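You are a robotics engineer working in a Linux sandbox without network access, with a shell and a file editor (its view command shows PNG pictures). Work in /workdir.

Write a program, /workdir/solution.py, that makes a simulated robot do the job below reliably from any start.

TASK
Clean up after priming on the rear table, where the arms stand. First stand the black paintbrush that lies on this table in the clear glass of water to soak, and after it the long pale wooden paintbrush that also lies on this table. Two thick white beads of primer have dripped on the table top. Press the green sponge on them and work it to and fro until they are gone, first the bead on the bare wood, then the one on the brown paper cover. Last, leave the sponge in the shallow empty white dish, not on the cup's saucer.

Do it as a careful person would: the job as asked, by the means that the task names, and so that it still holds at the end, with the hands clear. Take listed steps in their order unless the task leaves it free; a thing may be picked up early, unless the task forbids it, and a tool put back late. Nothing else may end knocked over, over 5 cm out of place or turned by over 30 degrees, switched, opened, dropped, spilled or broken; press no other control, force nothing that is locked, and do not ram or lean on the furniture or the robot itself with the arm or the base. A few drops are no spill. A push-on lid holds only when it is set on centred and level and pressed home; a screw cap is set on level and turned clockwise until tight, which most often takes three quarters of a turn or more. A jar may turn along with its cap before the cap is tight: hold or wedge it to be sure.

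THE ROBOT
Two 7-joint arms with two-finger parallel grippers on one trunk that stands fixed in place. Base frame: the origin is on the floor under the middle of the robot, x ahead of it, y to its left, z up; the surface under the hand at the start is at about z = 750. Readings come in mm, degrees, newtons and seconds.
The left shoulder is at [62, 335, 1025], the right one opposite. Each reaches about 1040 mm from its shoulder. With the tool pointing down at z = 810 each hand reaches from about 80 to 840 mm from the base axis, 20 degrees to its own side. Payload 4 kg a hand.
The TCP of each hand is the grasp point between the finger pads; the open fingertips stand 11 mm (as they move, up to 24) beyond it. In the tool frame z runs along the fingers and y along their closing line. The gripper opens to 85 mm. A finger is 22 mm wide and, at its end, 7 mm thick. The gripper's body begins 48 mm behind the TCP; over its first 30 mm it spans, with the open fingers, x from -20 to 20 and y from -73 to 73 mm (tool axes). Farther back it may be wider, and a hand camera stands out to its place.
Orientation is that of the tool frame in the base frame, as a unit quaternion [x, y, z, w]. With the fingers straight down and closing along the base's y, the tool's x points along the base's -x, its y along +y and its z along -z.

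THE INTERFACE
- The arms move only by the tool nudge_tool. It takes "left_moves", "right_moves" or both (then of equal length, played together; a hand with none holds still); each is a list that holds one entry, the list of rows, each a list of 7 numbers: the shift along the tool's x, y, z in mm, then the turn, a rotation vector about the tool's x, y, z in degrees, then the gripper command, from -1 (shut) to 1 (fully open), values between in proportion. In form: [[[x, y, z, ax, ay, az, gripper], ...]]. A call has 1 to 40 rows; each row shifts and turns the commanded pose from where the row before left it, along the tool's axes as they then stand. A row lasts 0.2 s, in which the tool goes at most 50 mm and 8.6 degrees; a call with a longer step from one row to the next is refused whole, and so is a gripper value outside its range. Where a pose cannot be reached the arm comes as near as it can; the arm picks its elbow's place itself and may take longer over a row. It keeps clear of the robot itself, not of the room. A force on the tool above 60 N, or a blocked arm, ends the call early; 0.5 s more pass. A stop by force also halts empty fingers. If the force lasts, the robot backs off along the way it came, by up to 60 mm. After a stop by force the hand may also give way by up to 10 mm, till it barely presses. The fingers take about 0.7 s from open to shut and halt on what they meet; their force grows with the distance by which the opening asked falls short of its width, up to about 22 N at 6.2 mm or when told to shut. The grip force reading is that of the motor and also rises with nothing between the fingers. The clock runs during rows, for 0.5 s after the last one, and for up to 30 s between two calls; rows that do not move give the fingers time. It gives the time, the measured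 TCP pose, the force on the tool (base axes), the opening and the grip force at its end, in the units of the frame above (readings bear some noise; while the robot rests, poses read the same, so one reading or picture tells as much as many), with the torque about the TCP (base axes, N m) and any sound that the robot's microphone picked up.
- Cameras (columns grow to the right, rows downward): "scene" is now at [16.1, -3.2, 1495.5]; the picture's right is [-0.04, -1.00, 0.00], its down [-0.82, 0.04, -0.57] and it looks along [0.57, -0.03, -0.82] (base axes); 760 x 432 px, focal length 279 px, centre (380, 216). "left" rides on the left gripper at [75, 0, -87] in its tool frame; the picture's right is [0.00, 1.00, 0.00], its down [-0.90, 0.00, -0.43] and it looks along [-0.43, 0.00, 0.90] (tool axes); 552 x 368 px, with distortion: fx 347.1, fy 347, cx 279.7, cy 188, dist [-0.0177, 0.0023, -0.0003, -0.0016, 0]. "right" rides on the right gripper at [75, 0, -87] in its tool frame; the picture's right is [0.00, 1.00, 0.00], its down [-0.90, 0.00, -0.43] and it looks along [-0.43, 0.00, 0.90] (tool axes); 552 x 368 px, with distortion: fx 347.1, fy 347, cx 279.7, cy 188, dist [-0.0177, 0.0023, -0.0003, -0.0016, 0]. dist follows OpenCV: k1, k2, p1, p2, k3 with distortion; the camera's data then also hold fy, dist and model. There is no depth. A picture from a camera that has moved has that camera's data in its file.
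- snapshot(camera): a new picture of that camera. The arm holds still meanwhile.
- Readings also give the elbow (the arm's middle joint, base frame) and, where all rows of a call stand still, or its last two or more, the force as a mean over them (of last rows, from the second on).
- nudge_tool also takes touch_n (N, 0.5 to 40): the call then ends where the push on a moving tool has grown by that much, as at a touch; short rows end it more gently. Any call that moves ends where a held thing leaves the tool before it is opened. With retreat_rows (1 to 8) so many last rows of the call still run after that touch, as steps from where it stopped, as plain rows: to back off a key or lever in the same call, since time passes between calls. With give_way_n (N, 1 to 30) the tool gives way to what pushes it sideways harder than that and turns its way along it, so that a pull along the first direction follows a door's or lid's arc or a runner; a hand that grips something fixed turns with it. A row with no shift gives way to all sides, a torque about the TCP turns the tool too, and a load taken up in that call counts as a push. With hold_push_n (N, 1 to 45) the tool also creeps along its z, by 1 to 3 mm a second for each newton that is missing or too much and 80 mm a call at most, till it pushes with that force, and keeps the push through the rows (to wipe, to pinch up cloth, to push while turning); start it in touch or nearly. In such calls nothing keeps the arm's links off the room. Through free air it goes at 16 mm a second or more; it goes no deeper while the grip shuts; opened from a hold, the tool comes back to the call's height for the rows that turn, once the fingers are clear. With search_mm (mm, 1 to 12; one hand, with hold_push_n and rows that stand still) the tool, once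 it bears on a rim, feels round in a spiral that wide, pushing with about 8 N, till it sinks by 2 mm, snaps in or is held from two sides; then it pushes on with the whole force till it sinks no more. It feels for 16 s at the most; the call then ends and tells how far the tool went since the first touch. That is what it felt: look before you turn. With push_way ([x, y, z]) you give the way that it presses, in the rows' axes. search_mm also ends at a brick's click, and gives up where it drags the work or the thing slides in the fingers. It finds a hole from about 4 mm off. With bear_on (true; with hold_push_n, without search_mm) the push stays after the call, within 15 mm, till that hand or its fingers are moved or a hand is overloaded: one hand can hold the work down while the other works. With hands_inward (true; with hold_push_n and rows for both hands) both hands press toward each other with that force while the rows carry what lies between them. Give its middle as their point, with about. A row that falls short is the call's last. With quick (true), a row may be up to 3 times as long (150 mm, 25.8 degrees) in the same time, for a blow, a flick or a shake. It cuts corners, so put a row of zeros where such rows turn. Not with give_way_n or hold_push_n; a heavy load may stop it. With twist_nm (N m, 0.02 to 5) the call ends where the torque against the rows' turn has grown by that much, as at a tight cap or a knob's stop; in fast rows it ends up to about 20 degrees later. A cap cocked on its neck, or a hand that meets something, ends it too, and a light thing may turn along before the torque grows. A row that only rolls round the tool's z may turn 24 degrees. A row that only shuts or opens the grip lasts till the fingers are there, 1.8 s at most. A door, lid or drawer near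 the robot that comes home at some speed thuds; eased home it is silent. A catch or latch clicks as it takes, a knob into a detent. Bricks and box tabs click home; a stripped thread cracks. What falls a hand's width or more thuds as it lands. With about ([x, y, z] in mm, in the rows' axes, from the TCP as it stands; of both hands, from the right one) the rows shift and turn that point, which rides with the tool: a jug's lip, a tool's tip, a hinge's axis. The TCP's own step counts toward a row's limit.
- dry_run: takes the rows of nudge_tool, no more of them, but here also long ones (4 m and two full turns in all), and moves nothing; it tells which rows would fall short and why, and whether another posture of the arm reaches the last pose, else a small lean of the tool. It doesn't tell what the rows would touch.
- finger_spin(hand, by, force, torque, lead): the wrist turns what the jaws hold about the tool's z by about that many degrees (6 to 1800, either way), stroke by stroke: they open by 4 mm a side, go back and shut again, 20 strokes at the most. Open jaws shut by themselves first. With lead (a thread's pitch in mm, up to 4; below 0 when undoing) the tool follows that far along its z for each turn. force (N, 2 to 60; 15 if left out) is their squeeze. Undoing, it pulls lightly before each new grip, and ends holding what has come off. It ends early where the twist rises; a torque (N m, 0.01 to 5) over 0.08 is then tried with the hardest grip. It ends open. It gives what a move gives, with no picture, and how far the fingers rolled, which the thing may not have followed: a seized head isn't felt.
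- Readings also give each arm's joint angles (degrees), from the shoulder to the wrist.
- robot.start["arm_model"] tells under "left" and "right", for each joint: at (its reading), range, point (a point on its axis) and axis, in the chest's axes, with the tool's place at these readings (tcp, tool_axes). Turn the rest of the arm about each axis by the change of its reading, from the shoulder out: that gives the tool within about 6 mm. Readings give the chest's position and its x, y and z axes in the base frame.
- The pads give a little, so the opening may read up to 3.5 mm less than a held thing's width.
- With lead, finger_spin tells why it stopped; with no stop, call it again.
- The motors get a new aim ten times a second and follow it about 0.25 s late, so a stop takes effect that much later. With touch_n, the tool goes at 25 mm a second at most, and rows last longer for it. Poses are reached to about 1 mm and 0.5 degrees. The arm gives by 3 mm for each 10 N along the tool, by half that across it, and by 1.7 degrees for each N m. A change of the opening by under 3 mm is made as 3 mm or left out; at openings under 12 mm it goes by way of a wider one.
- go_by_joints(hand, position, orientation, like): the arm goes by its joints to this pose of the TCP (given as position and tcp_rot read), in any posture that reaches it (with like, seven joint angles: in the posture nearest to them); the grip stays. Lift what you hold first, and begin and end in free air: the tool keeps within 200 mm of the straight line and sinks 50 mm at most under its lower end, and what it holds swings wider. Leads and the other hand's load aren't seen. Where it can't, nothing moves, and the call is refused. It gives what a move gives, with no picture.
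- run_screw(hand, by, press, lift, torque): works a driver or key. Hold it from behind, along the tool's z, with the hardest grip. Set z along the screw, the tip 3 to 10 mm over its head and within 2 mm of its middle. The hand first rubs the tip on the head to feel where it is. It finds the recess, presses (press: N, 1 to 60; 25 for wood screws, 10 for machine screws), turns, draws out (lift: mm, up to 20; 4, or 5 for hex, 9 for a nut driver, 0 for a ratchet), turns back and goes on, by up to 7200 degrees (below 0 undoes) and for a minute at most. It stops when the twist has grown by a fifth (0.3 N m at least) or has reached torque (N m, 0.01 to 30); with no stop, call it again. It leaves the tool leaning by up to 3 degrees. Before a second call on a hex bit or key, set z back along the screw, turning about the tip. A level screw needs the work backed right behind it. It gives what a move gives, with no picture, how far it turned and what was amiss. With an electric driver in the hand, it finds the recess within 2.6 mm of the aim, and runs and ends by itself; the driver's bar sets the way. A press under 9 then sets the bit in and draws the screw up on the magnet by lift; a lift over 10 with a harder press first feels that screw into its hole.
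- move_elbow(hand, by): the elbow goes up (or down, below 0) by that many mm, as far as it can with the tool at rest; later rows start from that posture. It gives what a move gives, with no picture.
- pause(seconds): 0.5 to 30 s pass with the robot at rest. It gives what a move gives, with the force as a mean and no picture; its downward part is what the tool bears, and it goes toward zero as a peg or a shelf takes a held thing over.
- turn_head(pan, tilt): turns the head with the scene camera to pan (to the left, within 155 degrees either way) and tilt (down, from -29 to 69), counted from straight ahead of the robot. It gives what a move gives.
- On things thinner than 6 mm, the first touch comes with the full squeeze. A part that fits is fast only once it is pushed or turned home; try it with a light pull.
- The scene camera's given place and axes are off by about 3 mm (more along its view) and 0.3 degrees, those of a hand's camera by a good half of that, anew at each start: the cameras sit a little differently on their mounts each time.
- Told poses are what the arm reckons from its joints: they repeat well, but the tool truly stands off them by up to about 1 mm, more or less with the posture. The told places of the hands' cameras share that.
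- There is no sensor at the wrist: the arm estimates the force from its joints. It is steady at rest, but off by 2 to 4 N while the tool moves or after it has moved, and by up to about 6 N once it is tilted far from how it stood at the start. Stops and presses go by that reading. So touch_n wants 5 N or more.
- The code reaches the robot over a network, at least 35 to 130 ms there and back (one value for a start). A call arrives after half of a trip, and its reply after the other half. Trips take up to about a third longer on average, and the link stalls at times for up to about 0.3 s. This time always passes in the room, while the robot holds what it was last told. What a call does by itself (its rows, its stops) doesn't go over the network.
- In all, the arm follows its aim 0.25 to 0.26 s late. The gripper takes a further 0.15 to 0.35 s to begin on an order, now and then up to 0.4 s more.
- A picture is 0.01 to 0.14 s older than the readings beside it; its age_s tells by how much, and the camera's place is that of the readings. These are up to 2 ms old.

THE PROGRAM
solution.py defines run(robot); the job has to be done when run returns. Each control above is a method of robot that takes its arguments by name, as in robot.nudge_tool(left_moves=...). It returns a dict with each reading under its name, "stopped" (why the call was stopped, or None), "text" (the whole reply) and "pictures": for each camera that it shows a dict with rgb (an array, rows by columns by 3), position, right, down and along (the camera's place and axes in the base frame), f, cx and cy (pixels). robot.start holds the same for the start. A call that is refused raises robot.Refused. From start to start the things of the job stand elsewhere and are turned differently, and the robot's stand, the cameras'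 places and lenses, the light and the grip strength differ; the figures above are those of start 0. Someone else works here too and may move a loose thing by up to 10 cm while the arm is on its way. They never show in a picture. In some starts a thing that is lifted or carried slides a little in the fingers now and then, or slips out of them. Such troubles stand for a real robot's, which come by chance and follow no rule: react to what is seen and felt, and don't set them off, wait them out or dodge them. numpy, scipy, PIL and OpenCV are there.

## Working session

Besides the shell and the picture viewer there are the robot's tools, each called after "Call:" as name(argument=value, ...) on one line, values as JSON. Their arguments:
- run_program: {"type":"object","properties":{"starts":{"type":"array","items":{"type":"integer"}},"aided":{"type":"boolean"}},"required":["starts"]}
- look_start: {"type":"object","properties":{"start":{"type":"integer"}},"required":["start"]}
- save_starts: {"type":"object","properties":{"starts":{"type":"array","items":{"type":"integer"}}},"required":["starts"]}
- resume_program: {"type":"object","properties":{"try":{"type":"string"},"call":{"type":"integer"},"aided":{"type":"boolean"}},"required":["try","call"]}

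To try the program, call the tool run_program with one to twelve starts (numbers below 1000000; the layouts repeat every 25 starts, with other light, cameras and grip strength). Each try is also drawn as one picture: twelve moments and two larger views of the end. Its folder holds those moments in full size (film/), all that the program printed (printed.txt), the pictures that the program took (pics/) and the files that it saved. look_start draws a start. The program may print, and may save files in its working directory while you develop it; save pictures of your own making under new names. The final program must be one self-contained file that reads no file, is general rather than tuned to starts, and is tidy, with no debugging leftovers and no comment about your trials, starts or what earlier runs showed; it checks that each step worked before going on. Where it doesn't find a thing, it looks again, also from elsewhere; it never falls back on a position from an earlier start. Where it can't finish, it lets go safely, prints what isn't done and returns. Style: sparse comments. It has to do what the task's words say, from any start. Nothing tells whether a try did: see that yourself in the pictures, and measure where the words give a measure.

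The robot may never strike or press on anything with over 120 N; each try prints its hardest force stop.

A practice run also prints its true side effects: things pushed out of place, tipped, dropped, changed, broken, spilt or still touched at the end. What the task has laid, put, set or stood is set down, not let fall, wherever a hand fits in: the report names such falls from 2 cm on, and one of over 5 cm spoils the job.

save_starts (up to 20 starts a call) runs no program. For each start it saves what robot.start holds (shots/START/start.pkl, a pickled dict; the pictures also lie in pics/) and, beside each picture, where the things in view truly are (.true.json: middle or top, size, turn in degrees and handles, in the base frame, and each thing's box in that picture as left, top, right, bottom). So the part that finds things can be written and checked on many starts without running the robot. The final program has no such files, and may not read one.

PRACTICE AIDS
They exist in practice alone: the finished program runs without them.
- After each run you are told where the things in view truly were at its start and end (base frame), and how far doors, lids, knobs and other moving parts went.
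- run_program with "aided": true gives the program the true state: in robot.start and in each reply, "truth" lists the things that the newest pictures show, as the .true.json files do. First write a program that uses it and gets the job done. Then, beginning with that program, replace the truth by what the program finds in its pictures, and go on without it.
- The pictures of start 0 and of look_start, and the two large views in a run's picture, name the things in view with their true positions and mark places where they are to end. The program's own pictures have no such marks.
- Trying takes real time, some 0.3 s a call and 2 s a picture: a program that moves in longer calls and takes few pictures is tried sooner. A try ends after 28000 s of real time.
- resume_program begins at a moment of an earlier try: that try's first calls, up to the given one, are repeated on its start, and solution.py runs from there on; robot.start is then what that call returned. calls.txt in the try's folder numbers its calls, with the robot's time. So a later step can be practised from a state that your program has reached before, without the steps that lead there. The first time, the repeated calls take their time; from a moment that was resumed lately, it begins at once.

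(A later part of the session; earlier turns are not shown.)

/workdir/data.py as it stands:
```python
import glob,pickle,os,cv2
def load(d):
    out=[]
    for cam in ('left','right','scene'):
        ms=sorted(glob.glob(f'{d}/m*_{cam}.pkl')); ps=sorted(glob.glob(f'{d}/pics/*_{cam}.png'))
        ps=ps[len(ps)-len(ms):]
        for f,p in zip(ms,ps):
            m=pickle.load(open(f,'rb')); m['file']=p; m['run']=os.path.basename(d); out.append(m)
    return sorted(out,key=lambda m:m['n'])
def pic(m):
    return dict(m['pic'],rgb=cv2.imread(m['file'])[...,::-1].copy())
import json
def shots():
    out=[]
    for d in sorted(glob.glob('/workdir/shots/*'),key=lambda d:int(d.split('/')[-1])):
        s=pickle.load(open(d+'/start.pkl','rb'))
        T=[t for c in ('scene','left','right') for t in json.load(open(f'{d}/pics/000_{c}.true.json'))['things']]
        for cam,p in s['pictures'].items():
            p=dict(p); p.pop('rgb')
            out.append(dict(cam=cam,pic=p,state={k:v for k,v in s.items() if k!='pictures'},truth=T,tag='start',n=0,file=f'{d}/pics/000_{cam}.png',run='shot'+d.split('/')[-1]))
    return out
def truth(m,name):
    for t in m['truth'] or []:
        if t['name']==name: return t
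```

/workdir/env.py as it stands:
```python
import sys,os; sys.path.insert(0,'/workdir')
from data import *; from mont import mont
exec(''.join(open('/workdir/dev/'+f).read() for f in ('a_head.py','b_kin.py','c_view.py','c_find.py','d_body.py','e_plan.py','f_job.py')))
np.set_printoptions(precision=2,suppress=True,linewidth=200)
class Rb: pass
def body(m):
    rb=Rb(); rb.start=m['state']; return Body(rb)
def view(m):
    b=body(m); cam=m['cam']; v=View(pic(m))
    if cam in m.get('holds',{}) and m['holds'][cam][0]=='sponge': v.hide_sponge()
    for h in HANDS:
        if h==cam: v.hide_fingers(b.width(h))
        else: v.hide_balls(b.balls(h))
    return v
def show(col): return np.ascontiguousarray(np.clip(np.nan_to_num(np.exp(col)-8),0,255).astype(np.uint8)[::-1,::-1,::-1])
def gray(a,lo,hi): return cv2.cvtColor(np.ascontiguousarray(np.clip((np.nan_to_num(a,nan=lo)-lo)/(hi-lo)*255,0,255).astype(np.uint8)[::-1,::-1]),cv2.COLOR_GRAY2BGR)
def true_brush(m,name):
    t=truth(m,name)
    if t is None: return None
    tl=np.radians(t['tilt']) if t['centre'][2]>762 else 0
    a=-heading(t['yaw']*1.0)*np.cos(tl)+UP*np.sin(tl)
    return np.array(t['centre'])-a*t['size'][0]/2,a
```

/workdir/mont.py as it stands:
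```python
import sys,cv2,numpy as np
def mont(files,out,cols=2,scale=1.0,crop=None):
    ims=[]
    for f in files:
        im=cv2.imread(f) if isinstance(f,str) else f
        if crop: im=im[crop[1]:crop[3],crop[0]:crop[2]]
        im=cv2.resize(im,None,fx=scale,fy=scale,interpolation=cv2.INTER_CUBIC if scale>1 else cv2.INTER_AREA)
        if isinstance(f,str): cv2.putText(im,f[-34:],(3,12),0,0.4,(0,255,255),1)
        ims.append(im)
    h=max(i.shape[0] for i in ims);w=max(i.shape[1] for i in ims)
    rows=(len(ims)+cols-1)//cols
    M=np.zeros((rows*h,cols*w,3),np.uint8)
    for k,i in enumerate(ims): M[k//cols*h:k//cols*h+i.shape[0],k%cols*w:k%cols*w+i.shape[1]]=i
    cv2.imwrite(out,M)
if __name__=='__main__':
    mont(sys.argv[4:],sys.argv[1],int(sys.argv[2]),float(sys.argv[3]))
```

```bash
cd /workdir && python stats.py 'runs/009*' | cut -c1-200; for s in 29 34; do echo == $s; grep -n "" runs/009_start$s/log.txt | sed -n 6,22p | cut -c1-240; done; for d in runs/009*; do echo $d $(grep -o "white_marks left [0-9]*" $d/log.txt | awk '{print $3}'); done
```

```text
009_s29 #30 stopped [stand:black soak:black]: stopped in row 6 (left hand): the held thing left the tool; the commanded pose is now the measured one
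009_s34 #32 stopped [stand:black soak:black]: stopped in row 8 (right hand): the held thing left the tool; the commanded pose is now the measured one
009_s35 #181 go_by_joints
-feel lay_down         n=  1 med -0.70 max -0.70 low: -0.70@009_s28#67
-feel pick             n= 29 med -4.00 max -3.30 low: -5.20@009_s33#30 -4.70@009_s29#52 -4.60@009_s29#28 -4.60@009_s33#47 -4.60@009_s36#28
-feel put_away         n= 12 med -0.80 max -0.30 low: -2.00@009_s29#168 -1.70@009_s34#192 -1.60@009_s33#164 -1.40@009_s27#154 -1.40@009_s28#168
-feel rub              n= 44 med -5.10 max -3.60 low: -7.20@009_s27#130 -6.40@009_s34#168 -6.10@009_s29#144 -6.10@009_s34#158 -5.90@009_s28#124
-feel sponge_hand      n= 12 med -0.60 max -0.10 low: -1.00@009_s29#117 -0.90@009_s25#95 -0.90@009_s26#95 -0.80@009_s31#96 -0.80@009_s35#103
-feel stand            n= 25 med -1.70 max -0.60 low: -41.60@009_s26#68 -9.50@009_s33#92 -4.40@009_s36#68 -3.40@009_s34#116 -2.60@009_s29#60
confirm bead           n= 24 med 0.97 max 0.98 low: 0.94@009_s25#14 0.96@009_s28#14 0.96@009_s28#9 0.96@009_s29#14 0.96@009_s30#14
confirm black          n= 15 med 0.80 max 0.84 low: 0.78@009_s25#22 0.78@009_s26#22 0.78@009_s33#22 0.78@009_s34#24 0.80@009_s27#22
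confirm dish           n= 12 med 0.79 max 0.82 low: 0.73@009_s31#122 0.75@009_s32#158 0.78@009_s28#163 0.78@009_s36#139 0.79@009_s27#149
confirm glass          n= 51 med 0.73 max 0.82 low: 0.56@009_s31#81 0.58@009_s25#80 0.60@009_s25#136 0.61@009_s36#78 0.64@009_s31#137
confirm pale           n= 16 med 0.84 max 0.94 low: 0.00@009_s27#52 0.00@009_s27#59 0.77@009_s29#78 0.81@009_s30#54 0.81@009_s34#82
confirm sponge         n= 12 med 0.63 max 0.74 low: 0.58@009_s31#91 0.60@009_s25#90 0.60@009_s33#112 0.61@009_s29#112 0.61@009_s30#88
guess bead             n= 24 med 0.96 max 0.97 low: 0.89@009_s25#14 0.91@009_s27#14 0.91@009_s30#14 0.92@009_s33#14 0.93@009_s35#14
guess black            n= 15 med 0.88 max 0.95 low: 0.76@009_s30#22 0.77@009_s33#41 0.80@009_s34#24 0.82@009_s25#22 0.82@009_s33#22
guess dish             n= 12 med 0.68 max 0.75 low: 0.61@009_s25#121 0.62@009_s31#122 0.63@009_s27#149 0.64@009_s30#129 0.66@009_s33#159
guess glass            n= 51 med 0.66 max 0.96 low: 0.39@009_s35#19 0.43@009_s27#88 0.43@009_s28#46 0.43@009_s31#49 0.46@009_s30#46
guess pale             n= 16 med 0.62 max 0.81 low: 0.53@009_s30#54 0.54@009_s29#78 0.54@009_s36#54 0.56@009_s28#54 0.58@009_s34#82
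guess sponge           n= 12 med 0.68 max 0.92 low: 0.41@009_s27#98 0.44@009_s29#112 0.44@009_s30#88 0.53@009_s25#90 0.55@009_s31#91
held                   n= 29 med 0.63 max 0.83 low: 0.34@009_s31#35 0.39@009_s32#67 0.42@009_s35#77 0.50@009_s29#91 0.50@009_s34#63
marks                  n= 50 med 0.00 max 0.00 low: -545.00@009_s29#130 -507.00@009_s27#116 -457.00@009_s35#116 -454.00@009_s34#154 -372.00@009_s35#119
pickfit                n= 28 med 0.71 max 0.88 low: 0.56@009_s33#31 0.67@009_s26#29 0.67@009_s31#64 0.68@009_s25#61 0.68@009_s31#29
seen put_away 761      n= 12 med 0.62 max 0.80 low: 0.55@009_s25#131 0.57@009_s29#173 0.57@009_s31#132 0.57@009_s32#168 0.59@009_s26#154
seen put_away 765      n= 24 med 0.52 max 0.60 low: 0.45@009_s31#125 0.45@009_s31#132 0.46@009_s27#152 0.46@009_s34#190 0.47@009_s34#197
seen sponge_hand 750   n= 12 med 0.68 max 0.77 low: 0.58@009_s25#93 0.58@009_s31#94 0.64@009_s29#115 0.65@009_s26#93 0.65@009_s32#100
seen sponge_hand 765   n= 12 med 0.68 max 0.75 low: 0.61@009_s25#87 0.62@009_s31#88 0.63@009_s27#95 0.64@009_s30#85 0.66@009_s33#109
standing black         n= 39 med 0.89 max 0.96 low: 0.06@009_s29#43 0.07@009_s34#45 0.50@009_s32#176 0.74@009_s27#167 0.78@009_s31#52
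standing pale          n= 25 med 0.53 max 0.78 low: 0.37@009_s25#139 0.39@009_s25#83 0.41@009_s36#81 0.42@009_s26#162 0.42@009_s35#91
width                  n= 28 med 11.50 max 14.30 low: 9.60@009_s29#29 9.60@009_s29#53 10.40@009_s34#57 10.50@009_s33#31 10.80@009_s25#29
== 29
6:Done: find the two beads
7:#19 t=36 confirm glass guess (0.84 [665.6 296.7 841. ] -180/0) -> (0.76 [661.9 289.9 841. ] -180/0) true [665.0, 290.0, 796.0] -150.0 [750.0, 842.0]
8:#22 t=39 confirm black brush guess (0.94 [850.3 331.  755.5] -81/0) -> (0.82 [848.7 322.6 755.5] -83/0) true [852.0, 324.0, 755.0] -83.0 [748.0, 762.0]
9:#28 t=49 feel [pick] left 4.6 F [-0.6, -0.3, 2.3] touch
10:#29 t=50 pick left 10 {'for_glass': True} z [ 17.2   1.8 -98.5] y 17 fit 0.73 tip [-160.5   -0.9   22.5] w 9.6 true [850.0, 324.0, 756.0] -83.0 [747.0, 764.0]
11:  #30 stopped [stand:black soak:black]: stopped in row 6 (left hand): the held thing left the tool; the commanded pose is now the measured one
12:Trouble: what was held slipped out of the fingers
13:#37 t=63 survey False roll [ 969.7 -305.5  975. ]
14:#40 t=68 confirm glass guess (0.76 [661.9 289.9 841. ] -180/0) -> (0.76 [661.4 290.  841. ] -180/0) true [665.0, 290.0, 796.0] -150.0 [750.0, 842.0]
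15:#43 t=70 fit_standing black brush mid [667.8 325.3 851. ] (0.06 [676.4 266.9 760. ] -82/57) true [848.0, 327.0, 755.0] -83.0 [748.0, 762.0]
16:#46 t=74 confirm black brush guess (0.95 [846.2 333.6 755.5] -82/0) -> (0.82 [845.1 328.  755.5] -83/0) true [848.0, 327.0, 755.0] -83.0 [748.0, 762.0]
17:#52 t=85 feel [pick] left 4.7 F [0.3, -0.2, 1.2] touch
18:#53 t=87 pick left 10 {'for_glass': True} z [ 17.2   2.  -98.5] y 17 fit 0.71 tip [-160.2   -0.1   22.2] w 9.6 true [845.0, 327.0, 756.0] -83.0 [747.0, 764.0]
19:#59 t=99 fit_held 0.73 dtip [ 0.2  0.4 -1.6] mid [694.6 347.5 964.7] (0.73 [666.1 297.7 872.6] -120/58) nominal [694.2 346.7 966.6] side 0.42 w [9.6] true [694.0, 347.0, 967.0] -119.0 [872.0, 1062.0]
20:#60 t=105 feel [stand] left 2.6 F [-1.6, 1.9, 2.7] 
21:#70 t=122 confirm glass guess (0.51 [665.3 287.4 841. ] -180/0) -> (0.80 [661.3 290.  841. ] -180/0) true [665.0, 290.0, 796.0] -150.0 [750.0, 842.0]
22:#73 t=124 fit_standing black brush mid [678.1 321.4 849.7] (0.96 [650.6 266.9 760. ] -117/56) true [681.0, 321.0, 849.0] -118.0 [759.0, 940.0]
== 34
6:Done: find the two beads
7:#19 t=38 confirm glass guess (0.53 [682.4 270.1 841. ] -180/0) -> (0.81 [674.5 264.3 841. ] -180/0) true [675.0, 264.0, 796.0] -136.0 [750.0, 842.0]
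8:#24 t=48 confirm black brush guess (0.80 [ 639.1 -155.4  755.5] 5/0) -> (0.78 [ 629.4 -157.8  755.5] 5/0) true [631.0, -157.0, 755.0] 5.0 [748.0, 762.0]
9:#30 t=60 feel [pick] left 4.3 F [1.4, -0.7, 1.7] touch
10:#31 t=61 pick right 10 {'for_glass': True} z [   0.    -0.2 -100. ] y 0 fit 0.71 tip [143.5  -1.6  19. ] w 10.9 true [631.0, -160.0, 755.0] 5.0 [748.0, 763.0]
11:  #32 MOVED flat paintbrush [631.0, -160.0, 755.0] -> [641.0, -160.0, 755.0] 5.0 5.0 stand:black soak:black
12:  #32 stopped [stand:black soak:black]: stopped in row 8 (right hand): the held thing left the tool; the commanded pose is now the measured one
13:Trouble: what was held slipped out of the fingers
14:#39 t=74 survey False roll [ 932.6 -410.5  975. ]
15:#42 t=79 confirm glass guess (0.81 [674.5 264.3 841. ] -180/0) -> (0.80 [674. 264. 841.] -180/0) true [675.0, 264.0, 796.0] -136.0 [750.0, 842.0]
16:#45 t=81 fit_standing black brush mid [663.2 300.6 858.9] (0.07 [673.  257.1 760. ] -77/66) true [641.0, -160.0, 755.0] 5.0 [748.0, 762.0]
17:#50 t=91 confirm black brush guess (0.83 [ 644.1 -158.7  755.5] 5/0) -> (0.80 [ 639.  -160.4  755.5] 5/0) true [641.0, -160.0, 755.0] 5.0 [748.0, 762.0]
18:#56 t=103 feel [pick] left 3.8 F [-1.5, -1.0, 2.0] touch
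19:#57 t=105 pick right 10 {'for_glass': True} z [  -0.2   -0.  -100. ] y -0 fit 0.72 tip [161.1   0.2  18.4] w 10.4 true [641.0, -162.0, 755.0] 5.0 [748.0, 763.0]
20:#63 t=116 fit_held 0.50 dtip [ 0.4 -2.4  1.6] mid [629.4 310.4 966.6] (0.50 [670.2 268.3 875.3] -46/57) nominal [629.4 311.3 965.7] side 0.48 w [10.4] true [630.0, 310.0, 963.0] -46.0 [867.0, 1059.0]
21:#64 t=122 feel [stand] left 2.3 F [-0.1, 0.4, 3.3] 
22:#74 t=140 confirm glass guess (0.67 [673.7 264.3 841. ] -180/0) -> (0.76 [674.3 264.4 841. ] -180/0) true [675.0, 264.0, 796.0] -136.0 [750.0, 842.0]
runs/009_start25 0 0
runs/009_start26 366 37 0 0 0
runs/009_start27 507 145 0 0
runs/009_start28 49 0 19 0
runs/009_start29 545 64 0 0
runs/009_start30 303 0 0
runs/009_start31 0 0
runs/009_start32 107 0 21 8 0
runs/009_start33 342 334 0 0 0
runs/009_start34 454 209 0 0
runs/009_start35 457 372 140 0 0 0 22 0
runs/009_start36 40 21 0 0
```

```bash
cd /workdir && cat lastmarks.py; python lastmarks.py 'runs/009*'
```

```text
from env import *
import glob,warnings,re; warnings.simplefilter('ignore')
ims=[]
for d in sorted(g for a in sys.argv[1:] for g in glob.glob(a)):
    L=open(d+'/log.txt').read().split('\n')
    beads=[np.array([float(x) for x in l.split('[')[1].split(']')[0].split()]) for l in L if 'yellowness' in l][-2:]
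    ns=[];cur=None;new=True
    for l in L:
        if 'feel [rub]' in l: new=True
        if 'white_marks left' in l and new: cur=int(l.split()[0][1:]); new=False
        if l.startswith('Done: wipe'): ns.append(cur)
    for m in load(d):
        if m['n'] in ns:
            v=view(m); b=max(beads,key=lambda b: unit(b-v.eye)@v.axes[2])
            p,c=v.plan(b,100,0.8); c2=cv2.GaussianBlur(c,(0,0),1); w=c2[...,2]-c2[...,1]
            im=np.hstack([show(c),gray(w-surround(w,61),-0.08,0.12)]); cv2.putText(im,f"{m['run']} {m['n']}",(3,16),0,0.55,(255,0,255),2); ims.append(im)
mont(ims,'view/a.png',4,0.85)
```

View /workdir/view/a.png

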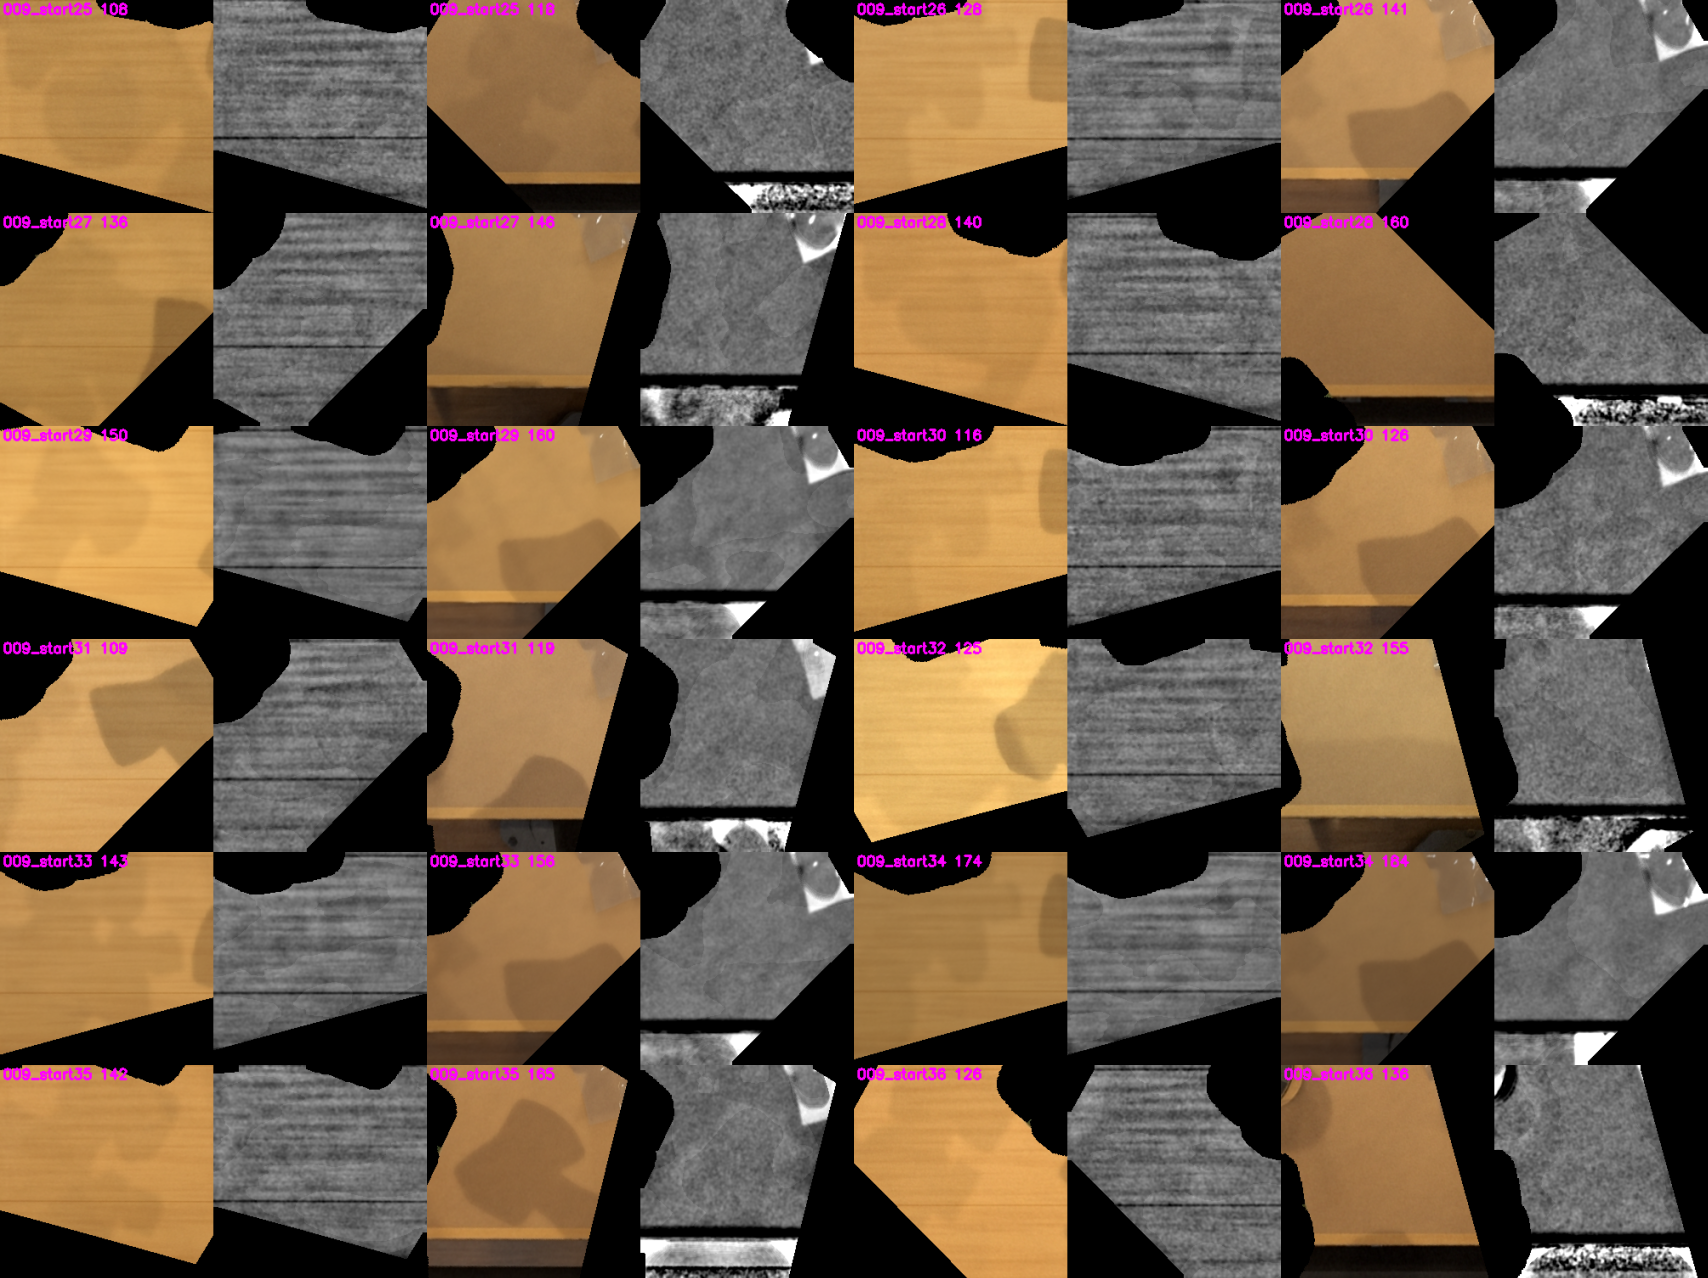

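```bash
cd /workdir && grep -E "^#(4[6-9]|5[0-9]|6[0-9]) " runs/009_start27/log.txt | cut -c1-220; echo; grep -E "^#(17[0-9]|18[0-9]) " runs/009_start32/log.txt | cut -c1-220; echo;  grep -E "^#(6[0-9]|7[0-9]|8[0-3]) " runs/009_start26/log.txt | cut -c1-250; echo; grep -E "^#(5[0-9]|6[0-9]|7[0-9]|8[0-9]|9[0-9]) " runs/009_start28/log.txt | cut -c1-250; cat tags.py
```

```text
#46 t=94 confirm glass guess (0.47 [395.5 466.2 841. ] -180/0) -> (0.81 [396.5 464.2 841. ] -180/0) true [399.0, 466.0, 796.0] -176.0 [750.0, 842.0]
#49 t=96 fit_standing black brush mid [375.9 490.4 846.1] (0.89 [411.9 435.  760. ] -57/52) true [378.0, 494.0, 849.0] -57.0 [759.0, 939.0]
#52 t=100 confirm pale brush guess (0.62 [207.7 321.1 755.5] 60/0) -> None true [676.0, -260.0, 756.0] -175.0 [748.0, 764.0]
#56 t=105 survey False roll [ 918.4 -208.1  975. ]
#59 t=110 confirm pale brush guess (0.67 [206.5 319.3 755.5] 60/0) -> None true [676.0, -260.0, 756.0] -175.0 [748.0, 764.0]
#64 t=118 confirm pale brush guess (0.59 [ 676.7 -257.1  755.5] -175/0) -> (0.86 [ 673.7 -259.7  755.5] -175/0) true [676.0, -260.0, 756.0] -175.0 [748.0, 764.0]

#173 t=373 confirm glass guess (0.67 [381.3 389.6 841. ] -180/0) -> (0.73 [381.  388.6 841. ] -180/0) true [381.0, 388.0, 796.0] -159.0 [750.0, 842.0]
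#176 t=375 fit_standing black brush mid [378.5 426.3 855.7] (0.50 [382.1 375.3 760. ] -86/62) true [377.0, 423.0, 850.0] -89.0 [759.0, 940.0]
#176 t=375 fit_standing pale brush mid [385.5 439.2 873.8] (0.45 [388.9 364.9 760. ] -87/57) true [390.0, 440.0, 876.0] -89.0 [761.0, 991.0]
#179 t=378 confirm glass guess (0.73 [381.  388.6 841. ] -180/0) -> (0.65 [380.9 389.4 841. ] -180/0) true [381.0, 388.0, 796.0] -159.0 [750.0, 842.0]
#182 t=382 fit_standing black brush mid [377.6 423.9 848.2] (0.92 [378.7 360.7 760. ] -89/54) true [377.0, 423.0, 850.0] -89.0 [759.0, 940.0]
#182 t=382 fit_standing pale brush mid [391.7 438.3 872.7] (0.53 [393.8 362.2 760. ] -88/56) true [390.0, 440.0, 876.0] -89.0 [761.0, 991.0]

#60 t=121 feel [pick] left 4.0 F [2.5, 1.3, 0.3] touch
#61 t=123 pick right 10 {'for_glass': True} z [  -0.4   -0.4 -100. ] y 0 fit 0.81 tip [-201.3   -0.2   19.7] w 11.5 true [651.0, -360.0, 756.0] -178.0 [748.0, 764.0]
#67 t=135 fit_held 0.67 dtip [-0.  -1.7 -1.9] mid [564.7 294.  995.4] (0.67 [564.4 235.4 872.7] -90/64) nominal [564.7 294.1 998.1] side 0.74 w [11.5] true [565.0, 294.0, 998.0] -90.0 [873.0, 1123.0]
#68 t=140 feel [stand] left 41.6 F [-0.6, 2.9, -0.1] touch
#70 t=145 feel [stand] left 0.7 F [0.0, 2.7, 2.7] 
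#80 t=161 confirm glass guess (0.77 [577.3 231.7 841. ] -180/0) -> (0.76 [579.3 231.1 841. ] -180/0) true [579.0, 230.0, 796.0] 173.0 [750.0, 842.0]
#83 t=164 fit_standing black brush mid [585.3 198.7 845.5] (0.94 [574.  264.5 760. ] 100/52) true [585.0, 195.0, 850.0] 99.0 [759.0, 940.0]
#83 t=164 fit_standing pale brush mid [565.9 279.6 877.9] (0.54 [569.5 211.9 760. ] -87/60) true [566.0, 278.0, 877.0] -86.0 [759.0, 994.0]

#54 t=107 confirm pale brush guess (0.56 [ 596.4 -402.8  755.5] 18/0) -> (0.83 [ 581.  -400.1  755.5] 18/0) true [581.0, -402.0, 756.0] 19.0 [748.0, 764.0]
#54 t=107 pick right 10 {'for_glass': True} none
#56 t=113 pick left 10 {'for_glass': True} none
#62 t=123 feel [pick] left 4.2 F [0.0, 1.5, 1.1] touch
#63 t=124 pick right 10 {} z [  -0.5    0.3 -100. ] y -0 fit 0.72 tip [157.7   1.1  18.6] w 12.9 true [581.0, -401.0, 756.0] 19.0 [748.0, 764.0]
#67 t=137 feel [lay_down] left 0.7 F [0.6, -0.1, -0.3] 
#73 t=146 survey False roll [ 834.3 -363.6  975. ]
#76 t=152 confirm pale brush guess (0.61 [ 571.  -181.9  755.5] 78/0) -> (0.87 [ 558.1 -181.8  755.5] 79/0) true [559.0, -181.0, 756.0] 79.0 [748.0, 764.0]
#76 t=152 pick right 10 {'for_glass': True} none
#84 t=173 feel [pick] left 3.3 F [1.2, 2.8, 5.4] 
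#85 t=175 pick left 10 {'for_glass': True} z [ -4.  -20.2 -97.8] y 0 fit 0.73 tip [155.4  -0.2 -12.3] w 12.9 true [562.0, -182.0, 756.0] 80.0 [748.0, 764.0]
#91 t=192 fit_held 0.83 dtip [-1.2 -1.9  3.7] mid [403.8 372.2 998.3] (0.83 [417.3 314.8 875.8] -77/64) nominal [404.5 372.5 995.4] side 0.71 w [12.9] true [403.0, 374.0, 995.0] -77.0 [869.0, 1122.0]
#92 t=198 feel [stand] left 1.7 F [1.4, 1.1, 1.7] 
import sys,cv2
from mont import mont
from data import *
pat=sys.argv[2].split(','); cols=int(sys.argv[3]); sc=float(sys.argv[4])
ims=[]
for d in sys.argv[1].split(','):
  for m in load(d):
    if any((m['tag']+' '+m['cam']).startswith(p) or p==str(m['n']) for p in pat):
        im=cv2.imread(m['file'])
        if im.shape[1]>552: im=im[30:398,100:652]
        im=im.copy(); cv2.putText(im,f"{m['run'][:3]} {m['n']} {m['tag']} {m['cam']}",(3,16),0,0.6,(0,255,255),2); ims.append(im)
mont(ims,'/workdir/view/a.png',cols,sc)
```

```bash
cd /workdir && python tags.py runs/009_start27,runs/009_start32 "52,56,59,173,176" 3 1.0
```

```text
(no output)
```

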